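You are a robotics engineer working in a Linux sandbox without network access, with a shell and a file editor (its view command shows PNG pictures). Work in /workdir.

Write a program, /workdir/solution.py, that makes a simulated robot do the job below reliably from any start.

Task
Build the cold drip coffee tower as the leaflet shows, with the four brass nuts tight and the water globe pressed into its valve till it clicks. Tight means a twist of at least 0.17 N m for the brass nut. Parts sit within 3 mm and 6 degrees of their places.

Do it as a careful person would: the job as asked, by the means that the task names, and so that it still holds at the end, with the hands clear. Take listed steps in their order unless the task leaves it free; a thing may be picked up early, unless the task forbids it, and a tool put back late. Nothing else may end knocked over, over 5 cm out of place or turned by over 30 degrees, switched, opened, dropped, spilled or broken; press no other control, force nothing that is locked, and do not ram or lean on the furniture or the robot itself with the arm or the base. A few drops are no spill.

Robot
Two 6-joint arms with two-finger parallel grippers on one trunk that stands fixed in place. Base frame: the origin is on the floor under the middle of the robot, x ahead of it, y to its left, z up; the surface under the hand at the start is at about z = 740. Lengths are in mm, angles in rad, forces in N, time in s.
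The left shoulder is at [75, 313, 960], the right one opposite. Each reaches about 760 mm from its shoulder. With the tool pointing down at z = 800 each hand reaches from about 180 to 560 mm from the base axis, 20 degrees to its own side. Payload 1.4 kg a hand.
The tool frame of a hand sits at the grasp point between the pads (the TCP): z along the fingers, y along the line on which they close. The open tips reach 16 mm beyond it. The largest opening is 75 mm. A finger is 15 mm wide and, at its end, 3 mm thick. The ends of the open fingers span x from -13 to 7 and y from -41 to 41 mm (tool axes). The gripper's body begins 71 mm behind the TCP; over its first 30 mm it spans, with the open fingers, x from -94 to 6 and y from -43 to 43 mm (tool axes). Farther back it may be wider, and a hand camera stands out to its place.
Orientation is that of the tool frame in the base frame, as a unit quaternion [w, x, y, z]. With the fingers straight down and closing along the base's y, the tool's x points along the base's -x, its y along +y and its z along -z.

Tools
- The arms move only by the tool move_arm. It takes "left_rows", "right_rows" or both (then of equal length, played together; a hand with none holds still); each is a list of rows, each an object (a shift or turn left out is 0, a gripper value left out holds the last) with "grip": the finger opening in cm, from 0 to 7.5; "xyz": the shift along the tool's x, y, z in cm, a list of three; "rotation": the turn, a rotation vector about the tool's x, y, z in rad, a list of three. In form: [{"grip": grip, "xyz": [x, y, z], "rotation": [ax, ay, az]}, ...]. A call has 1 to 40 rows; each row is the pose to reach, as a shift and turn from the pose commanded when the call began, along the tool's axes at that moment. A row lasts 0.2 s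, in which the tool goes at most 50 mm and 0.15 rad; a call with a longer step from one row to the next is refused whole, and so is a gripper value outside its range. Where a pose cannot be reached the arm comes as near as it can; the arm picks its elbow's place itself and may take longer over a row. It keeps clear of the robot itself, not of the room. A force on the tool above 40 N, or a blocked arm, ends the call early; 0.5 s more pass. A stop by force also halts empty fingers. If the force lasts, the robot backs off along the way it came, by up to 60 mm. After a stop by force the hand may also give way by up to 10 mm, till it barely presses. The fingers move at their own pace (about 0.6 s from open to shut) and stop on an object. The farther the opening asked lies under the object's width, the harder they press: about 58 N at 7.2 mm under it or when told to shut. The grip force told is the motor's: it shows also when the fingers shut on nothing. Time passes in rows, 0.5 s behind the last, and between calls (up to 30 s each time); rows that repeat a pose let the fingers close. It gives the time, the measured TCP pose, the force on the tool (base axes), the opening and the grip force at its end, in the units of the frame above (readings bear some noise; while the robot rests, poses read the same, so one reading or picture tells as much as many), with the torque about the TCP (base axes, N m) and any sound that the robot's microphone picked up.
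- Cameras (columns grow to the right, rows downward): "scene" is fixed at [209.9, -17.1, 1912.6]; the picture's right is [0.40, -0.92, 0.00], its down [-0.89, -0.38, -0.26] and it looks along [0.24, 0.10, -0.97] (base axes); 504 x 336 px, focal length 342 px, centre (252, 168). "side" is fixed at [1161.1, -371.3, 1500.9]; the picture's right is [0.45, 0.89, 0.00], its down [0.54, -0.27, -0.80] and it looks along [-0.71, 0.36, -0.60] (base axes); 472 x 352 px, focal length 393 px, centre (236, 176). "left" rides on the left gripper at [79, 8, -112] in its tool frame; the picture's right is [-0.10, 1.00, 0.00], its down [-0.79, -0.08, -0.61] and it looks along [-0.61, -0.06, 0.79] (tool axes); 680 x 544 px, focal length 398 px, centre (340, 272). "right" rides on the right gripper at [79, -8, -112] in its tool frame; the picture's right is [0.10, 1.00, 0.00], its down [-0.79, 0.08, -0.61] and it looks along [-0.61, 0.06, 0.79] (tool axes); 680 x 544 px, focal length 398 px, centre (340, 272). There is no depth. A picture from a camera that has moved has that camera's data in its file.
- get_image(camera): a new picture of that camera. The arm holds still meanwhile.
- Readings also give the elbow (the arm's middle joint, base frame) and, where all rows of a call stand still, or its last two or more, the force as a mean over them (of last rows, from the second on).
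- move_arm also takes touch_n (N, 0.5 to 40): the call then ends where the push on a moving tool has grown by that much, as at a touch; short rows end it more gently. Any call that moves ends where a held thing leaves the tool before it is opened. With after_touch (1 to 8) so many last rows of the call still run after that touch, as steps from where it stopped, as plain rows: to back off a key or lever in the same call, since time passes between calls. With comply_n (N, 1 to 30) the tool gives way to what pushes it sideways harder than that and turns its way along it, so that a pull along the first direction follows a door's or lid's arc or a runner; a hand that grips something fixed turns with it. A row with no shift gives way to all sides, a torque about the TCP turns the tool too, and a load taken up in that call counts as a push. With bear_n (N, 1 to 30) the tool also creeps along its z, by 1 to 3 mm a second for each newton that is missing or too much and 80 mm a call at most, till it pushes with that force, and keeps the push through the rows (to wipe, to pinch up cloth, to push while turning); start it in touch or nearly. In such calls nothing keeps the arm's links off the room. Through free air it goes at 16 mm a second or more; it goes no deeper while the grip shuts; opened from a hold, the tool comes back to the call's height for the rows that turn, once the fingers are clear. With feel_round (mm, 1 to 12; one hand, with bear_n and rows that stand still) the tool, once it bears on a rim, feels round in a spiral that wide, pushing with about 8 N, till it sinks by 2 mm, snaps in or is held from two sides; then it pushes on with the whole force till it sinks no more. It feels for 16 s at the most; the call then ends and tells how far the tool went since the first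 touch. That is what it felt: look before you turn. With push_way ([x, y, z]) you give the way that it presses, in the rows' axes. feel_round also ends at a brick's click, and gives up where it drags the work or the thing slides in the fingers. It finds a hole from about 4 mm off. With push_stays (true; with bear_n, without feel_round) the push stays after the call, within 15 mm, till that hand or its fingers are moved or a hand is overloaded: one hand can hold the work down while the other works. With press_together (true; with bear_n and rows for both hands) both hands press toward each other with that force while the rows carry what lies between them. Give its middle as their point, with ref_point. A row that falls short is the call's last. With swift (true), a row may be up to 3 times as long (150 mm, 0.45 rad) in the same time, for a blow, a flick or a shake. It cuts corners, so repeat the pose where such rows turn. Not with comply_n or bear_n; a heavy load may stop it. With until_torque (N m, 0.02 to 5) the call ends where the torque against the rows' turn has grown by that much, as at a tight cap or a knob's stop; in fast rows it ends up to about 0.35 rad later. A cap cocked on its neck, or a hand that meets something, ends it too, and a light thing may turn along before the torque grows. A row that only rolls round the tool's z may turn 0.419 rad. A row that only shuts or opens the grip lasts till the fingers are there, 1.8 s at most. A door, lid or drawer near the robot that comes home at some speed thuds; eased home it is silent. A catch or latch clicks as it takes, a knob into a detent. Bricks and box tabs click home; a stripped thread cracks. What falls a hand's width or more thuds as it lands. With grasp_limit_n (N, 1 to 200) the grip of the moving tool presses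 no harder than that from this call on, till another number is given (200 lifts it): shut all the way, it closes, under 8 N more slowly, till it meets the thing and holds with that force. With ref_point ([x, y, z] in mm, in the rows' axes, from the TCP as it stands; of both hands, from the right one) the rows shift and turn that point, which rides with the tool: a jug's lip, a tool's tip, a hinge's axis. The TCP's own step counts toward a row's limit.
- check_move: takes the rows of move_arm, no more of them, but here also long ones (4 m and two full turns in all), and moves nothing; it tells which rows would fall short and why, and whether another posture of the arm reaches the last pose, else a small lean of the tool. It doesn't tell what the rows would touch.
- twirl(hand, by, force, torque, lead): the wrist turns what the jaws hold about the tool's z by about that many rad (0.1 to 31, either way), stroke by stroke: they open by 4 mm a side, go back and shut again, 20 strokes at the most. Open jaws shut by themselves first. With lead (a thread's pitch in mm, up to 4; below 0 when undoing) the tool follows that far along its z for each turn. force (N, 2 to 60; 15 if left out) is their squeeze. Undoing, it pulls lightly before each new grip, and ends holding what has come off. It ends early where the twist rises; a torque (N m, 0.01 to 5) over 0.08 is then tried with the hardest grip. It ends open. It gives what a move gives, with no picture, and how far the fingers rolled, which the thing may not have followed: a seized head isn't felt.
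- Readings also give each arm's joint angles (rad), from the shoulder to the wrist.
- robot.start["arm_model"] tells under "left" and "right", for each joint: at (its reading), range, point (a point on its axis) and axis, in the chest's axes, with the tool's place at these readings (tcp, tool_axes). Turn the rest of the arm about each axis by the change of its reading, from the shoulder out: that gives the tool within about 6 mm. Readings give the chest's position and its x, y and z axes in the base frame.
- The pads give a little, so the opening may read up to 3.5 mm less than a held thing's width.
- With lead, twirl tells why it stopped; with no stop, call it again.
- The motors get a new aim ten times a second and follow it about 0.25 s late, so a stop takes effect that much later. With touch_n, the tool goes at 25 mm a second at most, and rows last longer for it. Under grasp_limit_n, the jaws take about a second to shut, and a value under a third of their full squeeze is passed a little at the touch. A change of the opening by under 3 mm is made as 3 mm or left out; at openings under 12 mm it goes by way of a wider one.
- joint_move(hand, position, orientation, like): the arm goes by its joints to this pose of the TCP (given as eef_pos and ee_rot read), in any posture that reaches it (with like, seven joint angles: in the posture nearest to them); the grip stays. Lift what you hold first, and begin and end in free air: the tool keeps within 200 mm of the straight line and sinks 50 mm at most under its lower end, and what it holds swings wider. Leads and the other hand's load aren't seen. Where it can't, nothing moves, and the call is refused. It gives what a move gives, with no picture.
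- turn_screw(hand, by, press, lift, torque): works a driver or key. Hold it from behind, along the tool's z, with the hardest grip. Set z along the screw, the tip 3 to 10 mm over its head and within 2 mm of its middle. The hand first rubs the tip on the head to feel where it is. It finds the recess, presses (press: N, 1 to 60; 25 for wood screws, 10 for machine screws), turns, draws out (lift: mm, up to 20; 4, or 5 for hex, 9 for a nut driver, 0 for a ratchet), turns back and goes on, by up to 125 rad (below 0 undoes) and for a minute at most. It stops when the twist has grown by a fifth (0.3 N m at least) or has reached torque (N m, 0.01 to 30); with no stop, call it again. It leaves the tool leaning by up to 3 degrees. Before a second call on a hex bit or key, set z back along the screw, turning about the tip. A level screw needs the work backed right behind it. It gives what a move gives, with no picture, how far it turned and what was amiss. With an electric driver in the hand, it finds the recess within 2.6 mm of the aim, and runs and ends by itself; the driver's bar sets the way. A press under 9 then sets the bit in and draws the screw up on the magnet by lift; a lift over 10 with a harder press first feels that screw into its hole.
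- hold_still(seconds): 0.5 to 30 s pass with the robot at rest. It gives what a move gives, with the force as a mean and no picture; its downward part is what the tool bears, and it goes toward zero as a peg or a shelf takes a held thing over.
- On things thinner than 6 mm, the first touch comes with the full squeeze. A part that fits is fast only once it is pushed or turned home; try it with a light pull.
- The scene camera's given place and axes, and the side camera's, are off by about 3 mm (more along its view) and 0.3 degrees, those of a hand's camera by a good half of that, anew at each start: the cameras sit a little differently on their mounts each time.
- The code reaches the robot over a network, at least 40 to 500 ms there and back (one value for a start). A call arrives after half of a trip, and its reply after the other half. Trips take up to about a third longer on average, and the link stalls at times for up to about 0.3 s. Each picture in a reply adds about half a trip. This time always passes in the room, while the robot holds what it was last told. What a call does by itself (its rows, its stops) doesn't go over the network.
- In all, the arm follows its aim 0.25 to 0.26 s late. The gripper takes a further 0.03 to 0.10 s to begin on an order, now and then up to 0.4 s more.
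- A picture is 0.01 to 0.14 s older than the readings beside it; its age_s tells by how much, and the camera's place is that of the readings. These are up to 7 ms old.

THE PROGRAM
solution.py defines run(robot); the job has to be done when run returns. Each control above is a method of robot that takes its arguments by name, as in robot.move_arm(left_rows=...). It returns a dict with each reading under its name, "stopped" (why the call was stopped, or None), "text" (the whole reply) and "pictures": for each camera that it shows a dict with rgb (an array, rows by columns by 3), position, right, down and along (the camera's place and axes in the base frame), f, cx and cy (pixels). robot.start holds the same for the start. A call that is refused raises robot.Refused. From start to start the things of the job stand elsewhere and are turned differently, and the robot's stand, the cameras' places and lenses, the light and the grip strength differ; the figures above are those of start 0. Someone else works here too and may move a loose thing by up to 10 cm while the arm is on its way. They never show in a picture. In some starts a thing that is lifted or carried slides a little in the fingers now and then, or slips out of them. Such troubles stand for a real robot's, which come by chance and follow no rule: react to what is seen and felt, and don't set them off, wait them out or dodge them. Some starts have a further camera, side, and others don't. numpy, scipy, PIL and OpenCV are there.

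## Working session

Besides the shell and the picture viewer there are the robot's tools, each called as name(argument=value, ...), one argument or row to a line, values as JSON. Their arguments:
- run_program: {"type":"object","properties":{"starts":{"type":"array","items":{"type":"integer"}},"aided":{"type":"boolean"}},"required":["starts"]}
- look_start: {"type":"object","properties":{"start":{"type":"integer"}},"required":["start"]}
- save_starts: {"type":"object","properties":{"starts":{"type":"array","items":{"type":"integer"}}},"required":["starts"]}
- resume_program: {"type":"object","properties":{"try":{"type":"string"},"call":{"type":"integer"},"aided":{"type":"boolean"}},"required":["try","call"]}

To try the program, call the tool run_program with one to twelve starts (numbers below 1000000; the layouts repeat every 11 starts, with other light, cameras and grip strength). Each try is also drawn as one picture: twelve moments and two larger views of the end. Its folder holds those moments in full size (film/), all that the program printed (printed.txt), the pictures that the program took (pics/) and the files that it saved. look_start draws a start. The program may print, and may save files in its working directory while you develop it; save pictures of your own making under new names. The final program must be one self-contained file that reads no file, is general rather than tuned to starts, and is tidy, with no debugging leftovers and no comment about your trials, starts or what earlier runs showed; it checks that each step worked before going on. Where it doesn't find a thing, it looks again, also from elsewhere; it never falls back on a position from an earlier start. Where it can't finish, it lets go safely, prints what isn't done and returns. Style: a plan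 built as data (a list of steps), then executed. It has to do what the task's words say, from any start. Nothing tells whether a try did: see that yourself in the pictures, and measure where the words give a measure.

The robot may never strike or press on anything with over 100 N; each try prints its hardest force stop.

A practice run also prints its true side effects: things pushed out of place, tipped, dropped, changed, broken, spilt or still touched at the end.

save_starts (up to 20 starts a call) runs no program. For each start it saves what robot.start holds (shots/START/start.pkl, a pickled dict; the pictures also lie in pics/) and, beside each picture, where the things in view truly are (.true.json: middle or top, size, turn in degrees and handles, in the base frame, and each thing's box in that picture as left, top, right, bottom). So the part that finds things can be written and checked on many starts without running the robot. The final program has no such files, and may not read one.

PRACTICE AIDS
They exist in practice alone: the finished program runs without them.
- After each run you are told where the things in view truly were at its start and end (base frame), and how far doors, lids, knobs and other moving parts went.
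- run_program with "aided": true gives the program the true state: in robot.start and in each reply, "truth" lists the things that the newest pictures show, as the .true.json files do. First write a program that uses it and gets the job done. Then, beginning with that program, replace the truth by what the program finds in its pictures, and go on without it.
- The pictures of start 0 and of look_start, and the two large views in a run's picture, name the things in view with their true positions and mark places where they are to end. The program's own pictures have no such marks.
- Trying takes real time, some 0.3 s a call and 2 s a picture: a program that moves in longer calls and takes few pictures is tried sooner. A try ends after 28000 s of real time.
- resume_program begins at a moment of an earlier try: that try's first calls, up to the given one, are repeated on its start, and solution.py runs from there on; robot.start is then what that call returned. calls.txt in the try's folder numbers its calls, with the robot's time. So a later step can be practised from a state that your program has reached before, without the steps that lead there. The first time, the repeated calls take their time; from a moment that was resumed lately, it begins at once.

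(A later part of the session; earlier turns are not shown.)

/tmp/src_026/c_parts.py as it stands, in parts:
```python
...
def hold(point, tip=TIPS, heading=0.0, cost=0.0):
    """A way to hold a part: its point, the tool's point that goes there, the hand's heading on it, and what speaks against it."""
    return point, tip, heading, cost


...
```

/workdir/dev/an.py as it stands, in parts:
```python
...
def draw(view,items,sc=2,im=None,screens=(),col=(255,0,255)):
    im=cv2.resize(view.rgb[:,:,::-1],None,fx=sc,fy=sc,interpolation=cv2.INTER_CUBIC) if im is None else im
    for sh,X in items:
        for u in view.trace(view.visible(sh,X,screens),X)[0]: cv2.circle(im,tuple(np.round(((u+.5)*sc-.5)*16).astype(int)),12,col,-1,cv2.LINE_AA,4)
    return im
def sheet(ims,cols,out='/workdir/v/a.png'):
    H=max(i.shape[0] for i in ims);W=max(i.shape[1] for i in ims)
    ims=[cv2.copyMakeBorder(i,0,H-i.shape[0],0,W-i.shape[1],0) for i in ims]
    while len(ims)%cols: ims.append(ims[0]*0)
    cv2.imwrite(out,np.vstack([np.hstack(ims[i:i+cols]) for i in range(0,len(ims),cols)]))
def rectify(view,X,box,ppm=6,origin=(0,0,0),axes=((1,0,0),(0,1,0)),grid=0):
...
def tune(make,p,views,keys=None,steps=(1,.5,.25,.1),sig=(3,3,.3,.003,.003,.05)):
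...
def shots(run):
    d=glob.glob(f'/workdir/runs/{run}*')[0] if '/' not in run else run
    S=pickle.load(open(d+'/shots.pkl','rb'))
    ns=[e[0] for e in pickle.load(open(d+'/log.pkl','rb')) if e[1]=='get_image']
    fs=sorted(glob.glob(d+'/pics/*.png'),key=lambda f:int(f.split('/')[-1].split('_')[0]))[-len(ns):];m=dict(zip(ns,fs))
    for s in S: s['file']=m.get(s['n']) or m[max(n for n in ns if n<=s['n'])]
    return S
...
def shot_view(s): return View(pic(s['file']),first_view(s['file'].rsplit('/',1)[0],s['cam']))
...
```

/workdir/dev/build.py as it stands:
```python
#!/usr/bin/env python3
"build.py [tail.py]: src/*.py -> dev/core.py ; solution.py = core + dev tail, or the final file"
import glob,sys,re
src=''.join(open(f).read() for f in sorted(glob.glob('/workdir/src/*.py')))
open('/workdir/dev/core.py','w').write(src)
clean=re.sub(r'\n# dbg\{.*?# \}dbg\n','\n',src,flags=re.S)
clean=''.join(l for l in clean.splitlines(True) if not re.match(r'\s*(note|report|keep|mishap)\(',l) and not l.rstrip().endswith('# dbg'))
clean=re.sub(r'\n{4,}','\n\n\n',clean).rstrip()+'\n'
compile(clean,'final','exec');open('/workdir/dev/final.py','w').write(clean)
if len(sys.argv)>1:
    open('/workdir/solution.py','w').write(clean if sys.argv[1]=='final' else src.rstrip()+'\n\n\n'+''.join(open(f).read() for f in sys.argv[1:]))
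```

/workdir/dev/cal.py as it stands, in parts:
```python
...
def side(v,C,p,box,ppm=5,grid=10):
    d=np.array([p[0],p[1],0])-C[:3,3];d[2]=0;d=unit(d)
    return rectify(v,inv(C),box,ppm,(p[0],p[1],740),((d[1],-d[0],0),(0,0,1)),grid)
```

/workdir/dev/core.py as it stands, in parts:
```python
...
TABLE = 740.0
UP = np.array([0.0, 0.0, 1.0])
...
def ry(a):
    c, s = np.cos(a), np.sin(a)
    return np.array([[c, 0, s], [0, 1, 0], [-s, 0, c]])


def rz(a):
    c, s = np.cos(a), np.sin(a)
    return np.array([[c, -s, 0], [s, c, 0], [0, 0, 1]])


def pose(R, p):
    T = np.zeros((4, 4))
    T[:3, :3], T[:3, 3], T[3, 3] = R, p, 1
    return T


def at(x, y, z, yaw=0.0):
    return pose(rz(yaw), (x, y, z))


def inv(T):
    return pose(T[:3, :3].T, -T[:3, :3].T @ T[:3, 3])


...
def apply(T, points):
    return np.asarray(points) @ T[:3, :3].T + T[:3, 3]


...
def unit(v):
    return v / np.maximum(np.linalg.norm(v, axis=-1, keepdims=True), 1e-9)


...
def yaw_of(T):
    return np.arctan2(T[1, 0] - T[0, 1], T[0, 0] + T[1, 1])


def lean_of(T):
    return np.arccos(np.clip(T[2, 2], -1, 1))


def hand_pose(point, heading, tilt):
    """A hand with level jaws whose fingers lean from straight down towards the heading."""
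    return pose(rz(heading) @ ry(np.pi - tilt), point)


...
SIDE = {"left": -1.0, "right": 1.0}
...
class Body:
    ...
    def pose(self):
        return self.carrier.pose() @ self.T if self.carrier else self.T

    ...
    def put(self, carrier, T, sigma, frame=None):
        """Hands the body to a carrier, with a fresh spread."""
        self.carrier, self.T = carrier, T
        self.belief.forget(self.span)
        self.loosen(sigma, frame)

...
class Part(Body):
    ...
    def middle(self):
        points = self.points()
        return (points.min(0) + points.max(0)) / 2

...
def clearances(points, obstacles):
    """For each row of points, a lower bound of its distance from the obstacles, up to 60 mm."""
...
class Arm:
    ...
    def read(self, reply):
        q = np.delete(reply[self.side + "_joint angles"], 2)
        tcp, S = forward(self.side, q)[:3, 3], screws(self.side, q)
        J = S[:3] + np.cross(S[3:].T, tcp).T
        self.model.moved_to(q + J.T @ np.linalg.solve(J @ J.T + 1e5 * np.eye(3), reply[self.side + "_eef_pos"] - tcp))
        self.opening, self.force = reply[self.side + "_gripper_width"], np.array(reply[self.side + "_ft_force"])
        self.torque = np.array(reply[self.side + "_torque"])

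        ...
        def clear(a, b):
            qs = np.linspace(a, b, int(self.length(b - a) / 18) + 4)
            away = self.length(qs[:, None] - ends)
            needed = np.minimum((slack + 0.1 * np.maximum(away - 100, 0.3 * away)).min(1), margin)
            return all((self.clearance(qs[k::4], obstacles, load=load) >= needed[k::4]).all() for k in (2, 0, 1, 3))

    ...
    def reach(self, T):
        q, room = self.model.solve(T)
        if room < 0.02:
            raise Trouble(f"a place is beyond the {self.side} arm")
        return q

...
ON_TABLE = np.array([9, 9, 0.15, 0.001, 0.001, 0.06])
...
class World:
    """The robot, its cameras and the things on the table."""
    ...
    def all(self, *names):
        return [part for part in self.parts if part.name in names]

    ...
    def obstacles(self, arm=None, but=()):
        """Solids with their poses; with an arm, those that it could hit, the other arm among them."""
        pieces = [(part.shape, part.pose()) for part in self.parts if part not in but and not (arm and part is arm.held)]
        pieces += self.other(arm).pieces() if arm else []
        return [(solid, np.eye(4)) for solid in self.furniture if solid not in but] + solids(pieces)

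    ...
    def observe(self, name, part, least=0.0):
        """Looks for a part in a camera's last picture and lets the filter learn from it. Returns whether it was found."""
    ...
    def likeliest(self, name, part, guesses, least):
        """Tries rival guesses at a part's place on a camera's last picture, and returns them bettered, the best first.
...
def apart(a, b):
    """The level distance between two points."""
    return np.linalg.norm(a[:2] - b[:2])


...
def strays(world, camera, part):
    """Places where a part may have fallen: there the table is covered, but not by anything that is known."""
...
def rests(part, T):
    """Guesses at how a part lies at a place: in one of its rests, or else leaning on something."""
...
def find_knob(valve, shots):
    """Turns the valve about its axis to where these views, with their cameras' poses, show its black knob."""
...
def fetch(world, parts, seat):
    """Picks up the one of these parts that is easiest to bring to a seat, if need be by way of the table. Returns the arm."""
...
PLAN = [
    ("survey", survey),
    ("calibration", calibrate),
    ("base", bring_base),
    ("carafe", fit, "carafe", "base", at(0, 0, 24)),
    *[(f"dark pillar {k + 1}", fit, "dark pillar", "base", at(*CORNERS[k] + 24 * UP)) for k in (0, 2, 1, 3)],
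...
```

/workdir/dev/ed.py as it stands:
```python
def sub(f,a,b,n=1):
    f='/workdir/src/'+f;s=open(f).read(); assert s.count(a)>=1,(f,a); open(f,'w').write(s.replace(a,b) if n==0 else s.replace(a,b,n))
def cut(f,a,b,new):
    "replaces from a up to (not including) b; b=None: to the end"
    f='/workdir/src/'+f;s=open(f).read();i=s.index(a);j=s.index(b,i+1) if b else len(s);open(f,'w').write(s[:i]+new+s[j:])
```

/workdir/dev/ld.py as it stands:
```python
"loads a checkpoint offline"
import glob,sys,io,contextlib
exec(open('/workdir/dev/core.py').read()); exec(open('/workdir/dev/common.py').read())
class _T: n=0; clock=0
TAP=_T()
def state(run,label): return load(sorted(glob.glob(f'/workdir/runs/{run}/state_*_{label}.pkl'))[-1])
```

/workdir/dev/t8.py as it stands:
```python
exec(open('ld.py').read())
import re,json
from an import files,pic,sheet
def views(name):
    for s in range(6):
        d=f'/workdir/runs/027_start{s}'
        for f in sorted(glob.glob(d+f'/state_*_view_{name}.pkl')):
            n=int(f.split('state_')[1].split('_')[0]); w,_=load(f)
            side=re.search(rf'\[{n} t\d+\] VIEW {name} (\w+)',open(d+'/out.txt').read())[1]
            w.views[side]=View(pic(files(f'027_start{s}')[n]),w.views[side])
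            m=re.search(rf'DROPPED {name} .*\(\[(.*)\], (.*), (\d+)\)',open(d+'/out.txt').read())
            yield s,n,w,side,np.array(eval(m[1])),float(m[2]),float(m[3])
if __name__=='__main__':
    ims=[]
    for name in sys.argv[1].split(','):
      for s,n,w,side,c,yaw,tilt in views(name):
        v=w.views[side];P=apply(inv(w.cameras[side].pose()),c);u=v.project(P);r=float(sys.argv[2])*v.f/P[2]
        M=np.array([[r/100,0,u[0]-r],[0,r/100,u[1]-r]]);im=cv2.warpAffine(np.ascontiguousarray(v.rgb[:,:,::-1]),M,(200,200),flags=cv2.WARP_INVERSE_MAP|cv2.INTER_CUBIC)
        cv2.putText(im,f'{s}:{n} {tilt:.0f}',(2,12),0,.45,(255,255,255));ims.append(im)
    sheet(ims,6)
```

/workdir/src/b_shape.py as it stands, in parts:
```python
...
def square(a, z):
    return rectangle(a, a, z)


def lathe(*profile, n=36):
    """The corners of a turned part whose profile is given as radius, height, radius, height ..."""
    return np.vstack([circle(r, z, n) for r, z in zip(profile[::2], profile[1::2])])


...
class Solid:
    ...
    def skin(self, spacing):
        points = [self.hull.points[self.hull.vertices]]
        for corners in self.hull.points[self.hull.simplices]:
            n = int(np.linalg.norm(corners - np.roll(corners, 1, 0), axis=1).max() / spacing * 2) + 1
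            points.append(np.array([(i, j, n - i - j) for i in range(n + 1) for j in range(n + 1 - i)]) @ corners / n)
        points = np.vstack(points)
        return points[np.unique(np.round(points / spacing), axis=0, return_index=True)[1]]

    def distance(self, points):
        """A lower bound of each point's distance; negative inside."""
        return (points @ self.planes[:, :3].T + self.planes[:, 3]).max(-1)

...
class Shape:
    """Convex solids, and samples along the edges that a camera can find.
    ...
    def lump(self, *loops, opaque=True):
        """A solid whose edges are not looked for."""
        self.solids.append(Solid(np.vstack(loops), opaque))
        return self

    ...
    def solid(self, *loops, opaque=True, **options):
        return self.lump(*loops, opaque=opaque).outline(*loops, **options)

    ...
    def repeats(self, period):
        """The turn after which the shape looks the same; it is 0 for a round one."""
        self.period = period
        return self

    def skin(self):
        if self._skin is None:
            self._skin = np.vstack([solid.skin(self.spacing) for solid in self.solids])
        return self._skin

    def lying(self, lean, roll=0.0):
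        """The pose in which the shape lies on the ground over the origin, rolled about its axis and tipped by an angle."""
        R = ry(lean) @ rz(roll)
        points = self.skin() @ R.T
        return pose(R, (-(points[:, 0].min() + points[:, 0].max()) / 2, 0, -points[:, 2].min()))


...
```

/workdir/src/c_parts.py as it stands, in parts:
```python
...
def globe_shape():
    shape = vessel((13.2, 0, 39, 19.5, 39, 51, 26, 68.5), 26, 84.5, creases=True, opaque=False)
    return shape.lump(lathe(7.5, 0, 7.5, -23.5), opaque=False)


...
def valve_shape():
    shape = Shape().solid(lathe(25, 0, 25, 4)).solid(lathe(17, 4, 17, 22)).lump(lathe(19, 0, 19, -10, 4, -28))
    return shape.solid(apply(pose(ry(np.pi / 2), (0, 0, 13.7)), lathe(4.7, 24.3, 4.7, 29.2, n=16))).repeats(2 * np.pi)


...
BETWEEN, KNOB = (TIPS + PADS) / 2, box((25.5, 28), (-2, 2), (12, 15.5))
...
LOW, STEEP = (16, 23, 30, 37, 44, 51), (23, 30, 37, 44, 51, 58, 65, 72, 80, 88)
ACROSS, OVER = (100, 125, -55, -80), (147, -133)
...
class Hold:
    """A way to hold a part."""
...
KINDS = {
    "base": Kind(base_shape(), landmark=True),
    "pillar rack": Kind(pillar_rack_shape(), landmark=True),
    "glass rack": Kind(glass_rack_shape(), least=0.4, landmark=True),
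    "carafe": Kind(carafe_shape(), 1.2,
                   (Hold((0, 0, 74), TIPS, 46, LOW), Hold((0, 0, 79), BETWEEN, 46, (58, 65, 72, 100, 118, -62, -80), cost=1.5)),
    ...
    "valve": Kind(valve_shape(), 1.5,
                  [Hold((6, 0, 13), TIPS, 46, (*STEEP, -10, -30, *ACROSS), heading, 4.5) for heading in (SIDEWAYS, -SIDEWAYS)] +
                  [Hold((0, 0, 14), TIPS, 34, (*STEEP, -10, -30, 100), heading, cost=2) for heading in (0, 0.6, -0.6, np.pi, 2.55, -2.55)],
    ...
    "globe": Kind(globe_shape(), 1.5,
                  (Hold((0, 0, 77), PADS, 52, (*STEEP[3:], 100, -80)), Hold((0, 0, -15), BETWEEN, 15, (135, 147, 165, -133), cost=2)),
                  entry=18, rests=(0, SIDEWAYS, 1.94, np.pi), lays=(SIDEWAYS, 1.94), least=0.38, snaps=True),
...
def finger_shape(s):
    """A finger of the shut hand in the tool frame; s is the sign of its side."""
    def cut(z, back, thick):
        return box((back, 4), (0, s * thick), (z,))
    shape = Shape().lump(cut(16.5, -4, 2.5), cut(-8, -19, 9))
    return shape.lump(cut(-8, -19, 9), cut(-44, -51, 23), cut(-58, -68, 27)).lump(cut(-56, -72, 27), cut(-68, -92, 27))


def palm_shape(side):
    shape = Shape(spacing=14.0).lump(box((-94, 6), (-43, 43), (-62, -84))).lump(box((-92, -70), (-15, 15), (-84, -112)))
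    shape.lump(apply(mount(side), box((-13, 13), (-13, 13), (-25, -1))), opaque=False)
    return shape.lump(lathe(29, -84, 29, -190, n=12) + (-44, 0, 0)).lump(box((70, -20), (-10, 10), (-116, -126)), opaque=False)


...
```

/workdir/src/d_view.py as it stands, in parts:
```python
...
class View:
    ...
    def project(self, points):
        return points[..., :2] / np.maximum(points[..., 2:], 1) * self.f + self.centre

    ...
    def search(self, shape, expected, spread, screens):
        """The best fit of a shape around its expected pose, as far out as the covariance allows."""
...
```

```bash
cd /workdir/dev; export OMP_NUM_THREADS=1 OPENBLAS_NUM_THREADS=1; cat > t10.py <<'EOF'
exec(open('ld.py').read())
palm=palm_shape('right')
def fine(sh): return np.vstack([s.skin(2.0) for s in sh.solids])
F={s:fine(finger_shape(s)) for s in(1,-1)};P=palm.skin()
for name,k in KINDS.items():
    if name in('shelf','pale pillar'): continue
    for h in k.holds:
        out=[]
        for t in h.tilts:
            G=hand_pose(h.point,h.heading,np.radians(t))@at(*-h.tip)
            d=lambda pts:min(s.distance(apply(G,pts)).min() for s in k.shape.solids)
            shut=d(np.vstack([F[s]+(0,s*h.width/2,0) for s in F]));pa=d(P)
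            if shut<-1.2 or pa<6: out.append(f'{t}:{shut:.1f}/{pa:.0f}')
        print(name,h.point,round(h.heading,1),' '.join(out))
EOF
python3 t10.py; cat > t11.py <<'EOF'
exec(open('t8.py').read().split("if __name__")[0])
from an import draw
report=lambda *a:0
ims=[]
for name in sys.argv[1].split(','):
    V=list(views(name))
    for a,b in zip(V[::2],V[1::2]):
        s,c,yaw,tilt=a[0],*a[4:]
        w,_=state(f'027_start{s}','dropped_'+name);part=w.all(name)[0];t=time.time()
        found=strays(w,'scene',part);ds=sorted((round(apart(T[:3,3],c)),i) for i,T in enumerate(found))
        if not ds or ds[0][0]>45: print(name,s,'NOT FOUND',ds);continue
        g=rests(part,found[ds[0][1]]);shots=[]
        for _,n,w,side,*_ in(a,b):
            part=w.all(name)[0];g=w.likeliest(side,part,g,part.kind.least)[:8];part.put(*g[0][1:]);shots.append((w.views[side],w.cameras[side].pose()))
        if name=='valve': find_knob(part,shots)
        w.observe(side,part)
        print(name,s,'strays',[d for d,_ in ds],'scores',[(round(x[0],2),round(np.degrees(lean_of(x[2])))) for x in g[:3]],'need',round(1.6*part.kind.least,2),'true tilt',tilt,'off',(part.middle()-c).round(),f'{time.time()-t:.0f}s')
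        v=w.views[side];X=inv(w.cameras[side].pose())@part.pose();im=draw(v,[(part.shape,X)],1);P=apply(inv(w.cameras[side].pose()),c);u=v.project(P);r=65*v.f/P[2]
        im=cv2.warpAffine(im,np.array([[r/100,0,u[0]-r],[0,r/100,u[1]-r]]),(200,200),flags=cv2.WARP_INVERSE_MAP|cv2.INTER_CUBIC);cv2.putText(im,f'{name} {s}',(2,12),0,.45,(255,255,255));ims.append(im)
sheet(ims,7)
EOF
python3 t11.py lid,filter,valve,cup,carafe
```

```text
carafe (0, 0, 74) 0.0 
carafe (0, 0, 79) 0.0 
dark pillar (0, 0, 91) 0.0 
dark pillar (0, 0, 103) 0.0 
dark pillar (0, 0, 91) 0.0 
cup (0, 0, 32) 0.0 
cup (0, 0, 50) 0.0 
filter (0, 0, 68) 0.0 
filter (0, 0, 68) 0.0 
filter (0, 0, 68) 0.0 
nut (0, 0, 7.7) 0.0 
valve (6, 0, 13) 1.6 125:-1.9/35 -80:-1.9/49
valve (6, 0, 13) -1.6 125:-1.9/35 -80:-1.9/49
valve (0, 0, 14) 0 
valve (0, 0, 14) 0.6 
valve (0, 0, 14) -0.6 
valve (0, 0, 14) 3.1 
valve (0, 0, 14) 2.5 80:-1.6/35 88:-1.7/36 100:-1.8/36
valve (0, 0, 14) -2.5 80:-1.6/37 88:-1.7/38 100:-1.8/38
globe (0, 0, 77) 0.0 44:-2.8/35 51:-2.0/31 -80:-1.4/30
globe (0, 0, -15) 0.0 
lid (0, 0, 22) 0.0 
lid (0, 0, 10.2) 0.0 
lid 0 strays [10] scores [(np.float64(1.09), 139), (np.float64(1.05), 139), (-0.0, 0)] need 0.64 true tilt 139.0 off [-6. -4.  5.] 3s
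lid 1 strays [5] scores [(np.float64(1.75), 0), (np.float64(0.27), 139), (-0.12, 139)] need 0.64 true tilt 0.0 off [-3. -1.  0.] 3s
lid 2 strays [11] scores [(np.float64(1.67), 0), (-0.12, 139), (-0.12, 139)] need 0.64 true tilt 0.0 off [ 9. -2.  0.] 3s
lid 3 strays [4] scores [(np.float64(1.62), 0), (-0.12, 139), (-0.12, 139)] need 0.64 true tilt 0.0 off [2. 2. 0.] 3s
lid 4 strays [5] scores [(np.float64(1.18), 138), (np.float64(0.94), 139), (np.float64(0.93), 138)] need 0.64 true tilt 139.0 off [5. 6. 5.] 3s
lid 5 strays [14] scores [(np.float64(1.15), 139), (np.float64(1.15), 139), (np.float64(0.3), 139)] need 0.64 true tilt 139.0 off [  6. -12.   5.] 3s
filter 0 strays [11] scores [(np.float64(1.58), 0), (-0.12, 104), (-0.12, 104)] need 0.72 true tilt 0.0 off [-4. -9. -0.] 5s
filter 1 strays [12] scores [(np.float64(1.2), 104), (-0.0, 0), (-0.12, 104)] need 0.72 true tilt 104.0 off [-8.  5.  8.] 5s
filter 2 strays [12, 315] scores [(np.float64(1.27), 104), (-0.0, 0), (-0.12, 104)] need 0.72 true tilt 104.0 off [14.  2.  6.] 5s
filter 3 strays [5] scores [(np.float64(0.94), 104), (-0.0, 0), (-0.12, 104)] need 0.72 true tilt 104.0 off [ 4. -0.  8.] 6s
filter 4 strays [2] scores [(np.float64(1.28), 105), (-0.0, 0), (-0.12, 104)] need 0.72 true tilt 104.0 off [-6. -1.  7.] 6s
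filter 5 strays [5] scores [(np.float64(1.13), 104), (-0.0, 0), (-0.12, 104)] need 0.72 true tilt 104.0 off [-3. -1.  8.] 6s
valve 0 strays [13] scores [(np.float64(1.29), 0), (np.float64(0.85), 114), (np.float64(0.78), 114)] need 0.72 true tilt 0.0 off [-7. -8.  0.] 4s
valve 2 strays [11, 242] scores [(np.float64(1.44), 47), (np.float64(1.43), 47), (np.float64(0.82), 114)] need 0.72 true tilt 47.0 off [ 8. -6.  8.] 4s
valve 3 strays [10, 417] scores [(np.float64(0.47), 46), (np.float64(0.29), 46), (-0.0, 0)] need 0.72 true tilt 48.0 off [5. 5. 5.] 4s
valve 4 strays [2, 252] scores [(np.float64(1.14), 47), (np.float64(1.1), 47), (np.float64(1.0), 47)] need 0.72 true tilt 47.0 off [-1. -2.  7.] 5s
cup 0 NOT FOUND [(59, 0)]
cup 1 strays [6, 274] scores [(np.float64(1.33), 90), (np.float64(0.4), 0), (np.float64(0.34), 93)] need 0.72 true tilt 90.0 off [-12.   8.  -0.] 5s
cup 2 strays [14, 132, 190] scores [(np.float64(1.25), 90), (np.float64(1.22), 90), (np.float64(0.94), 90)] need 0.72 true tilt 90.0 off [17.  7. -0.] 4s
cup 3 strays [7, 161, 542] scores [(np.float64(1.17), 90), (np.float64(1.08), 90), (np.float64(0.88), 89)] need 0.72 true tilt 90.0 off [8. 5. 0.] 4s
cup 4 NOT FOUND [(317, 0)]
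cup 5 strays [8, 118] scores [(np.float64(1.38), 90), (np.float64(1.29), 90), (np.float64(1.06), 90)] need 0.72 true tilt 90.0 off [ 4. -9.  1.] 5s
carafe 0 strays [9, 143, 228] scores [(np.float64(1.35), 92), (-0.0, 0), (-0.12, 90)] need 0.64 true tilt 90.0 off [-5. -9.  1.] 7s
carafe 1 NOT FOUND [(63, 1), (265, 0)]
carafe 2 strays [11, 114, 122, 265, 308] scores [(np.float64(1.5), 0), (np.float64(0.28), 90), (-0.12, 90)] need 0.64 true tilt 0.0 off [ 8. -1.  0.] 7s
carafe 3 strays [3, 226, 386] scores [(np.float64(1.15), 91), (np.float64(0.98), 91), (-0.0, 0)] need 0.64 true tilt 90.0 off [-1. -5. -0.] 8s
carafe 4 strays [4, 90] scores [(np.float64(1.37), 0), (np.float64(0.36), 90), (-0.12, 90)] need 0.64 true tilt 0.0 off [1. 3. 0.] 7s
```

View /workdir/v/a.png

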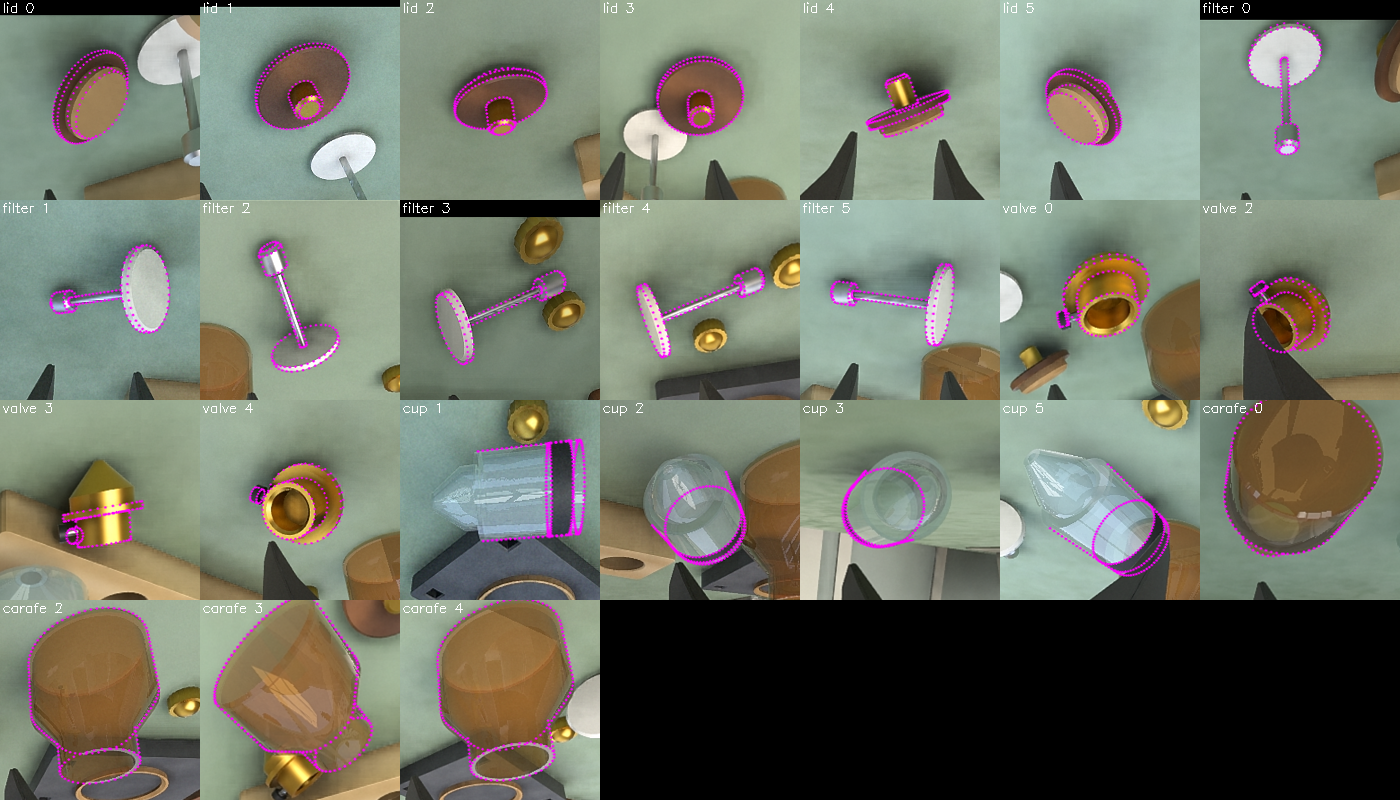

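```bash
cd /workdir/dev; export OMP_NUM_THREADS=1 OPENBLAS_NUM_THREADS=1; cat > t12.py <<'EOF'
exec(open('t8.py').read().split("if __name__")[0])
from an import draw,tune
report=lambda *a:0
def make(r=19.5,h=10,t=3,z=28,R=25,b=17):
    shape = Shape().solid(lathe(R, 0, R, 4)).solid(lathe(b, 4, b, 22)).solid(lathe(r, 0, r, -h, t, -z))
    return shape.solid(apply(pose(ry(np.pi / 2), (0, 0, 13.7)), lathe(4.7, 24.3, 4.7, 29.2, n=16))).repeats(2 * np.pi)
KINDS['valve'].shape=make()
V=list(views('valve'));E=[]
for a,b in zip(V[::2],V[1::2]):
    s,c=a[0],a[4];w,_=state(f'027_start{s}','dropped_valve');part=w.all('valve')[0]
    T=min(strays(w,'scene',part),key=lambda T:apart(T[:3,3],c));g=rests(part,T);shots=[]
    for _,n,w,side,*_ in(a,b):
        part=w.all('valve')[0];g=w.likeliest(side,part,g,.3)[:8];part.put(*g[0][1:]);shots.append((w.views[side],w.cameras[side].pose()))
    find_knob(part,shots);print(s,[(round(float(x[0]),2),round(np.degrees(lean_of(x[2])))) for x in g[:3]])
    for v,C in shots:
        f=v.search(part.shape,inv(C)@part.pose(),np.diag(np.square([3,3,3,.05,.05,.05])),[]);E.append([v,f.X,[]]);print('  ',round(f.score,2))
p=tune(make,dict(r=19.5,h=10,t=3,z=28),E,sig=(2,2,2,.03,.03,.03),steps=(1,.5,.25))
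ims=[]
for v,X,_ in E:
    im=draw(v,[(make(**p),X)],3);u=v.project(X[:3,3])*3;r=45*v.f/X[2,3]*3
    ims.append(cv2.warpAffine(im,np.array([[r/150,0,u[0]-r],[0,r/150,u[1]-r]]),(300,300),flags=cv2.WARP_INVERSE_MAP|cv2.INTER_CUBIC))
sheet(ims,4)
EOF
python3 t12.py
```

```text
0 [(1.29, 0), (0.77, 114), (0.76, 48)]
   0.73
   0.79
2 [(1.4, 47), (1.07, 47), (0.67, 0)]
   0.72
   0.7
3 [(1.12, 47), (1.06, 47), (0.63, 0)]
   0.69
   0.7
4 [(1.14, 47), (1.1, 47), (0.83, 47)]
   0.73
   0.75
0.708 {'r': 19.5, 'h': 9.5, 't': 2.75, 'z': 28}
```

View /workdir/v/a.png

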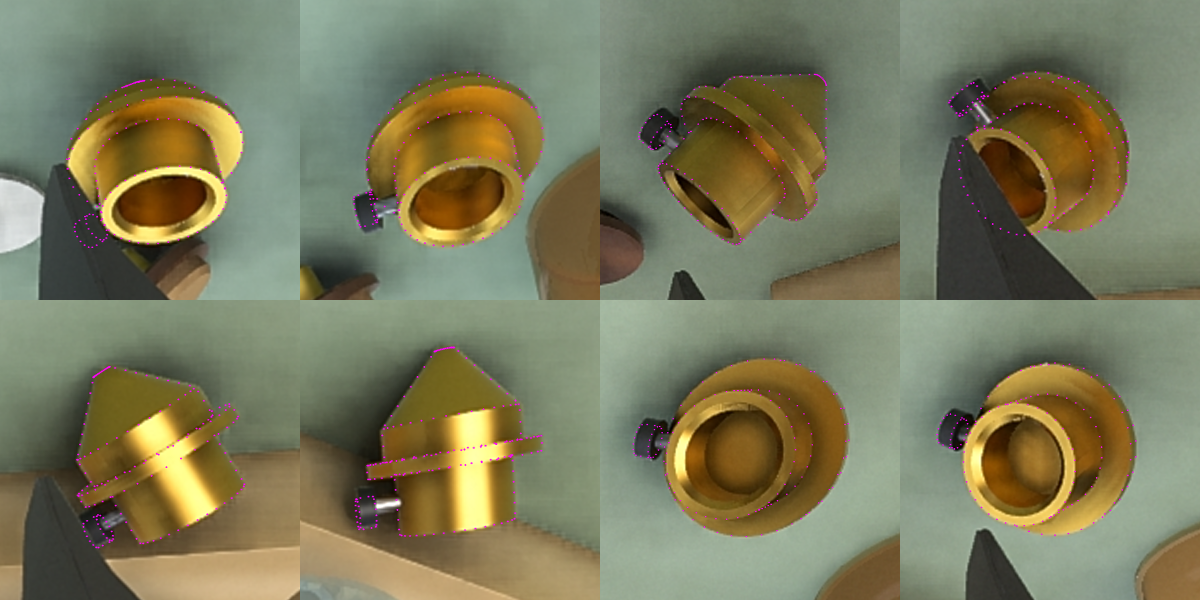

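```bash
cd /workdir/dev; export OMP_NUM_THREADS=1 OPENBLAS_NUM_THREADS=1; python3 - <<'EOF'
from an import *
ims=[]
for run in('026_start25','026_start27','026_start29'):
    S=[s for s in shots('/workdir/runs/'+run) if s['name']=='globe' and s['cam']=='left' and s['ok'] and s['n']>800]
    s=S[0];v=shot_view(s);X=s['X'];eye=inv(X)[:3,3];a=unit(np.cross(UP,eye))
    ims.append(rectify(v,X,(-45,45,-45,40),5,axes=(a,UP),grid=10));print(np.degrees(np.arcsin(unit(eye)[2])))
sheet(ims,3)
EOF
```

```text
4.889338946167453
-3.232725425921539
9.015452170159712
```

View /workdir/v/a.png

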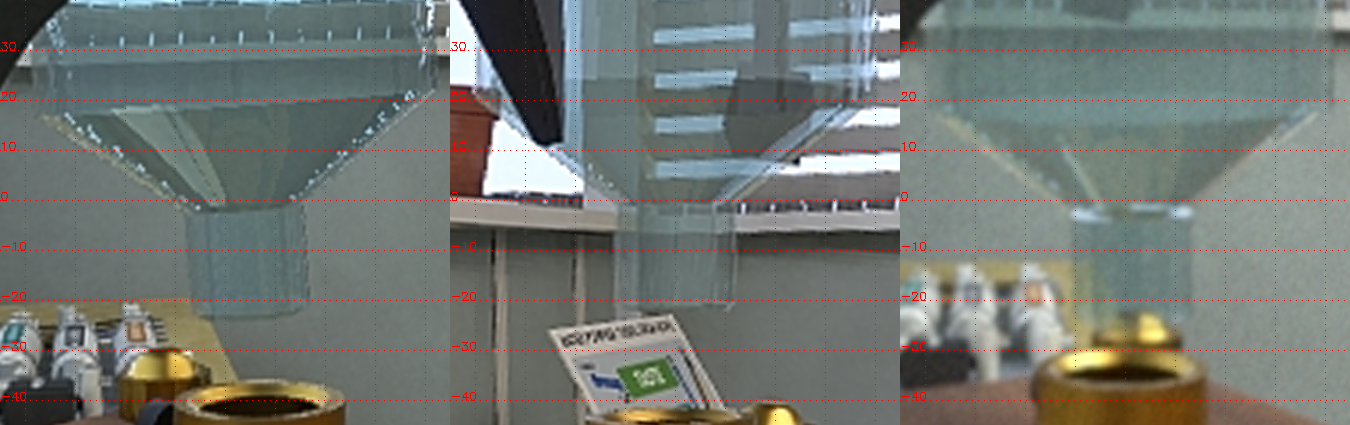

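```bash
cd /workdir/dev; export OMP_NUM_THREADS=1 OPENBLAS_NUM_THREADS=1; python3 - <<'EOF'
exec(open('/workdir/dev/ed.py').read())
sub('c_parts.py','lathe(7.5, 0, 7.5, -23.5)','lathe(12, 0, 12, -22)')
sub('c_parts.py','Hold((0, 0, -15), BETWEEN, 15,','Hold((0, 0, -14), BETWEEN, 24,')
sub('c_parts.py','''.solid(lathe(17, 4, 17, 22)).lump(lathe(19, 0, 19, -10, 4, -28))
''','''.solid(lathe(17, 4, 17, 22))
    shape.solid(lathe(19.5, 0, 19.5, -9.5, 2.75, -28), creases=False, where=upright_edges)
''')
sub('c_parts.py','(*STEEP, -10, -30, *ACROSS), heading, 4.5)','(*STEEP, -10, -30, 100, -55), heading, 4.5)')
EOF
cd ..; python3 dev/build.py; cd dev; cat > t13.py <<'EOF'
"regrip planner on random fallen poses"
exec(open('ld.py').read())
LOG=[]
def note(*a):
    if a[0]=='aside': LOG.append(f'aside {a[1][0]} {a[2][:2].round()} y{np.degrees(a[3]):.0f} lay{np.degrees(a[4]):.0f}')
def pick(w,part,g): part.tried.append(g);LOG.append(f'{g.arm.side[0]} t{np.degrees(np.arccos(-g.T[2,2])):.0f} w{g.hold.width} c{g.cost:.1f}');g.arm.held=None;global P;P=part
def put_down(w,arm,c,T):
    L=lean_of(T);rest=max(r for r in P.kind.rests if r<=L+1e-6);yaw=np.arctan2(T[1,2],T[0,2]) if L>1e-3 else 0
    roll=yaw_of(pose(ry(-L)@rz(-yaw)@T[:3,:3],0));P.put(None,at(*apply(T,P.shape.skin()).mean(0)[:2],TABLE,yaw)@P.shape.lying(rest,roll),ON_TABLE)
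def confirm(*a): return True
World.park=World.picture=lambda *a:0
BEFORE={'carafe':'base','cup':'lower_shelf','filter':'cup','valve':'nut_4','globe':'valve','lid':'globe','dark pillar':'dark_pillar_1','pale pillar':'pale_pillar_1'}
rng=np.random.default_rng(int(sys.argv[3]) if len(sys.argv)>3 else 0)
for name in sys.argv[1].replace('_',' ').split(','):
  for k in range(int(sys.argv[2])):
    run=rng.choice(['026_start25','026_start27','026_start29','026_start30','026_start31','026_start33'])
    w,done=state(run,BEFORE[name]);part=[p for p in w.all(name) if not p.fitted][0]
    for a in w.arms.values(): s=SIDE[a.side];a.model.q=a.reach(hand_pose((215,-s*500,1020),-s*.9,.35));a.opening=30
    step=[s for s in PLAN if len(s)>2 and s[2]==name and s[0] not in done][0];seat=done[step[3]].pose()@step[4]
    while True:
        lean=rng.choice([r for r in part.kind.rests if r>0]);yaw=rng.uniform(0,6.28);roll=rng.choice([1.57,-1.57])+rng.normal()*.6 if name=='valve' else 0
        T=at(rng.uniform(w.edge+40,600),rng.uniform(-420,100)*(-1 if 'pillar' in name else 1),TABLE,yaw)@part.shape.lying(lean,roll)
        if clearances(apply(T,part.shape.skin())[None],w.obstacles(but=[part,w.table]))[0]>8: break
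    part.put(None,T,ON_TABLE);part.tried=[];LOG.clear();t=time.time();m=part.middle()
    try: fetch(w,[part],seat);r='OK'
    except Trouble as e: r='FAIL '+str(e)[:16]
    print(name,m[:2].round(),f'L{np.degrees(lean):.0f} y{np.degrees(yaw):.0f}',r,'|',' ; '.join(LOG),f'{time.time()-t:.0f}s',flush=True)
EOF
(timeout 560 python3 t13.py filter,lid,carafe 8 > /tmp/a.txt 2>&1 &) ; timeout 560 python3 t13.py cup,globe,valve 8 > /tmp/b.txt 2>&1; sleep 5; cat /tmp/a.txt /tmp/b.txt | cut -c1-230
```

```text
filter [ 343. -412.] L104 y97 OK | r t72 w14 c2.6 1s
filter [ 577. -103.] L104 y293 OK | aside r [ 558. -140.] y90 lay23 ; r t80 w14 c5.8 ; r t51 w14 c0.4 35s
filter [ 410. -193.] L104 y195 OK | r t55 w14 c3.3 1s
filter [ 505. -217.] L104 y233 OK | r t55 w14 c3.7 1s
filter [ 478. -258.] L104 y260 OK | r t80 w14 c2.7 1s
filter [570.  63.] L104 y175 FAIL no grip can move |  55s
filter [ 479. -104.] L104 y206 OK | r t55 w14 c3.6 1s
filter [ 493. -377.] L104 y82 OK | r t72 w14 c2.7 1s
lid [ 421. -342.] L139 y21 OK | r t110 w56 c5.4 0s
lid [ 547. -300.] L139 y162 OK | aside r [ 518. -320.] y-90 lay57 ; r t100 w56 c4.6 ; r t52 w16 c0.7 9s
lid [ 390. -373.] L139 y146 OK | aside r [ 388. -370.] y90 lay57 ; r t100 w56 c4.4 ; r t52 w16 c0.9 8s
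lid [499.  62.] L139 y38 OK | aside l [538.  60.] y-90 lay57 ; l t110 w56 c6.7 ; l t52 w16 c1.0 17s
lid [ 465. -199.] L139 y343 OK | r t110 w56 c6.8 0s
lid [599.  73.] L139 y223 FAIL no grip can move |  20s
lid [ 463. -145.] L139 y273 OK | aside r [ 438. -160.] y90 lay69 ; r t110 w56 c7.6 ; r t52 w16 c0.7 18s
lid [ 582. -360.] L139 y256 OK | r t110 w56 c5.1 0s
carafe [589.  83.] L90 y311 OK | aside l [478. 120.] y-90 lay90 ; l t118 w46 c4.5 ; l t72 w46 c3.7 23s
carafe [587.  38.] L90 y54 FAIL no grip can move |  19s
carafe [ 584. -406.] L90 y159 OK | r t62 w46 c2.8 0s
carafe [ 501. -404.] L90 y263 OK | r t51 w46 c2.2 0s
carafe [ 419. -203.] L90 y24 OK | aside r [ 398. -290.] y90 lay90 ; r t100 w46 c2.5 ; r t51 w46 c0.8 20s
carafe [ 553. -121.] L90 y199 OK | r t62 w46 c2.9 0s
carafe [ 580. -404.] L90 y146 OK | r t62 w46 c2.9 0s
carafe [ 427. -380.] L90 y4 OK | aside r [ 418. -330.] y-90 lay90 ; r t100 w46 c2.5 ; r t51 w46 c0.9 19s
cup [ 339. -411.] L180 y97 OK | aside r [ 338. -410.] y90 lay90 ; r t133 w55 c1.7 ; r t51 w55 c0.9 27s
cup [ 550. -419.] L180 y336 OK | aside r [ 438. -390.] y90 lay90 ; r t133 w55 c1.6 ; r t58 w55 c0.9 31s
cup [ 474. -167.] L180 y189 OK | aside r [ 428. -520.] y-90 lay90 ; r t133 w55 c2.4 ; r t80 w55 c1.0 14s
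cup [ 494. -244.] L180 y116 OK | aside r [ 508. -240.] y90 lay90 ; r t133 w55 c2.8 ; r t88 w55 c1.3 29s
cup [ 581. -191.] L180 y226 OK | aside r [ 448. -440.] y90 lay90 ; r t133 w55 c3.8 ; r t58 w55 c1.0 10s
cup [526.  62.] L180 y41 OK | aside l [408. 440.] y0 lay90 ; l t147 w55 c2.4 ; l t80 w55 c0.9 17s
cup [563.  90.] L180 y5 OK | aside l [488. 180.] y0 lay90 ; l t147 w55 c2.6 ; l t88 w55 c3.9 16s
cup [593.  43.] L180 y54 OK | aside l [558. 170.] y-90 lay90 ; l t133 w55 c1.9 ; l t88 w55 c3.1 13s
globe [ 400. -140.] L180 y332 OK | aside r [ 428. -160.] y0 lay90 ; r t135 w24 c5.0 ; r t88 w52 c3.4 17s
globe [ 550. -411.] L90 y10 OK | aside r [ 448. -430.] y0 lay90 ; r t135 w24 c4.6 ; r t100 w52 c3.2 10s
globe [ 587. -386.] L90 y184 OK | aside r [ 468. -430.] y90 lay90 ; r t80 w52 c1.9 ; r t65 w52 c3.1 13s
globe [ 430. -195.] L111 y24 OK | aside r [ 428. -200.] y0 lay90 ; r t135 w24 c4.7 ; r t88 w52 c3.3 15s
globe [ 399. -294.] L180 y202 OK | aside r [ 418. -320.] y90 lay90 ; r t133 w24 c4.9 ; r t72 w52 c2.8 14s
globe [ 362. -269.] L90 y81 OK | r t88 w52 c3.5 1s
globe [ 548. -129.] L180 y199 OK | aside r [ 398. -280.] y90 lay90 ; r t133 w24 c4.7 ; r t88 w52 c3.4 11s
globe [565. -91.] L111 y149 FAIL no grip can move |  6s
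valve [ 431. -381.] L114 y299 FAIL no grip takes th | aside r [ 458. -400.] y0 lay48 ; r t100 w46 c1.4 ; aside r [ 398. -430.] y0 lay48 ; r t58 w46 c0.5 ; aside r [ 378. -400.] y0 lay48 ; r t51 w46 c0.5 ; aside r [ 378. -400.] y0 
valve [565.  38.] L48 y279 FAIL no grip takes th | aside l [488. 130.] y-90 lay48 ; l t100 w46 c2.6 ; aside l [538. 250.] y0 lay48 ; l t88 w46 c1.2 ; aside l [518. 280.] y0 lay48 ; l t72 w46 c0.5 ; aside l [518. 280.] y0 lay48 ; l
valve [ 415. -322.] L48 y124 OK | aside r [ 338. -180.] y-90 lay48 ; r t30 w34 c4.9 ; l t72 w34 c3.5 21s
valve [584. -32.] L114 y292 FAIL no grip takes th | aside r [ 348. -110.] y0 lay48 ; r t100 w46 c4.4 ; aside r [ 408. -250.] y0 lay48 ; r t88 w46 c1.4 ; aside r [ 388. -220.] y0 lay48 ; r t58 w46 c0.5 ; aside r [ 388. -220.] y0 la
valve [361.  89.] L114 y189 FAIL no grip can move |  28s
```

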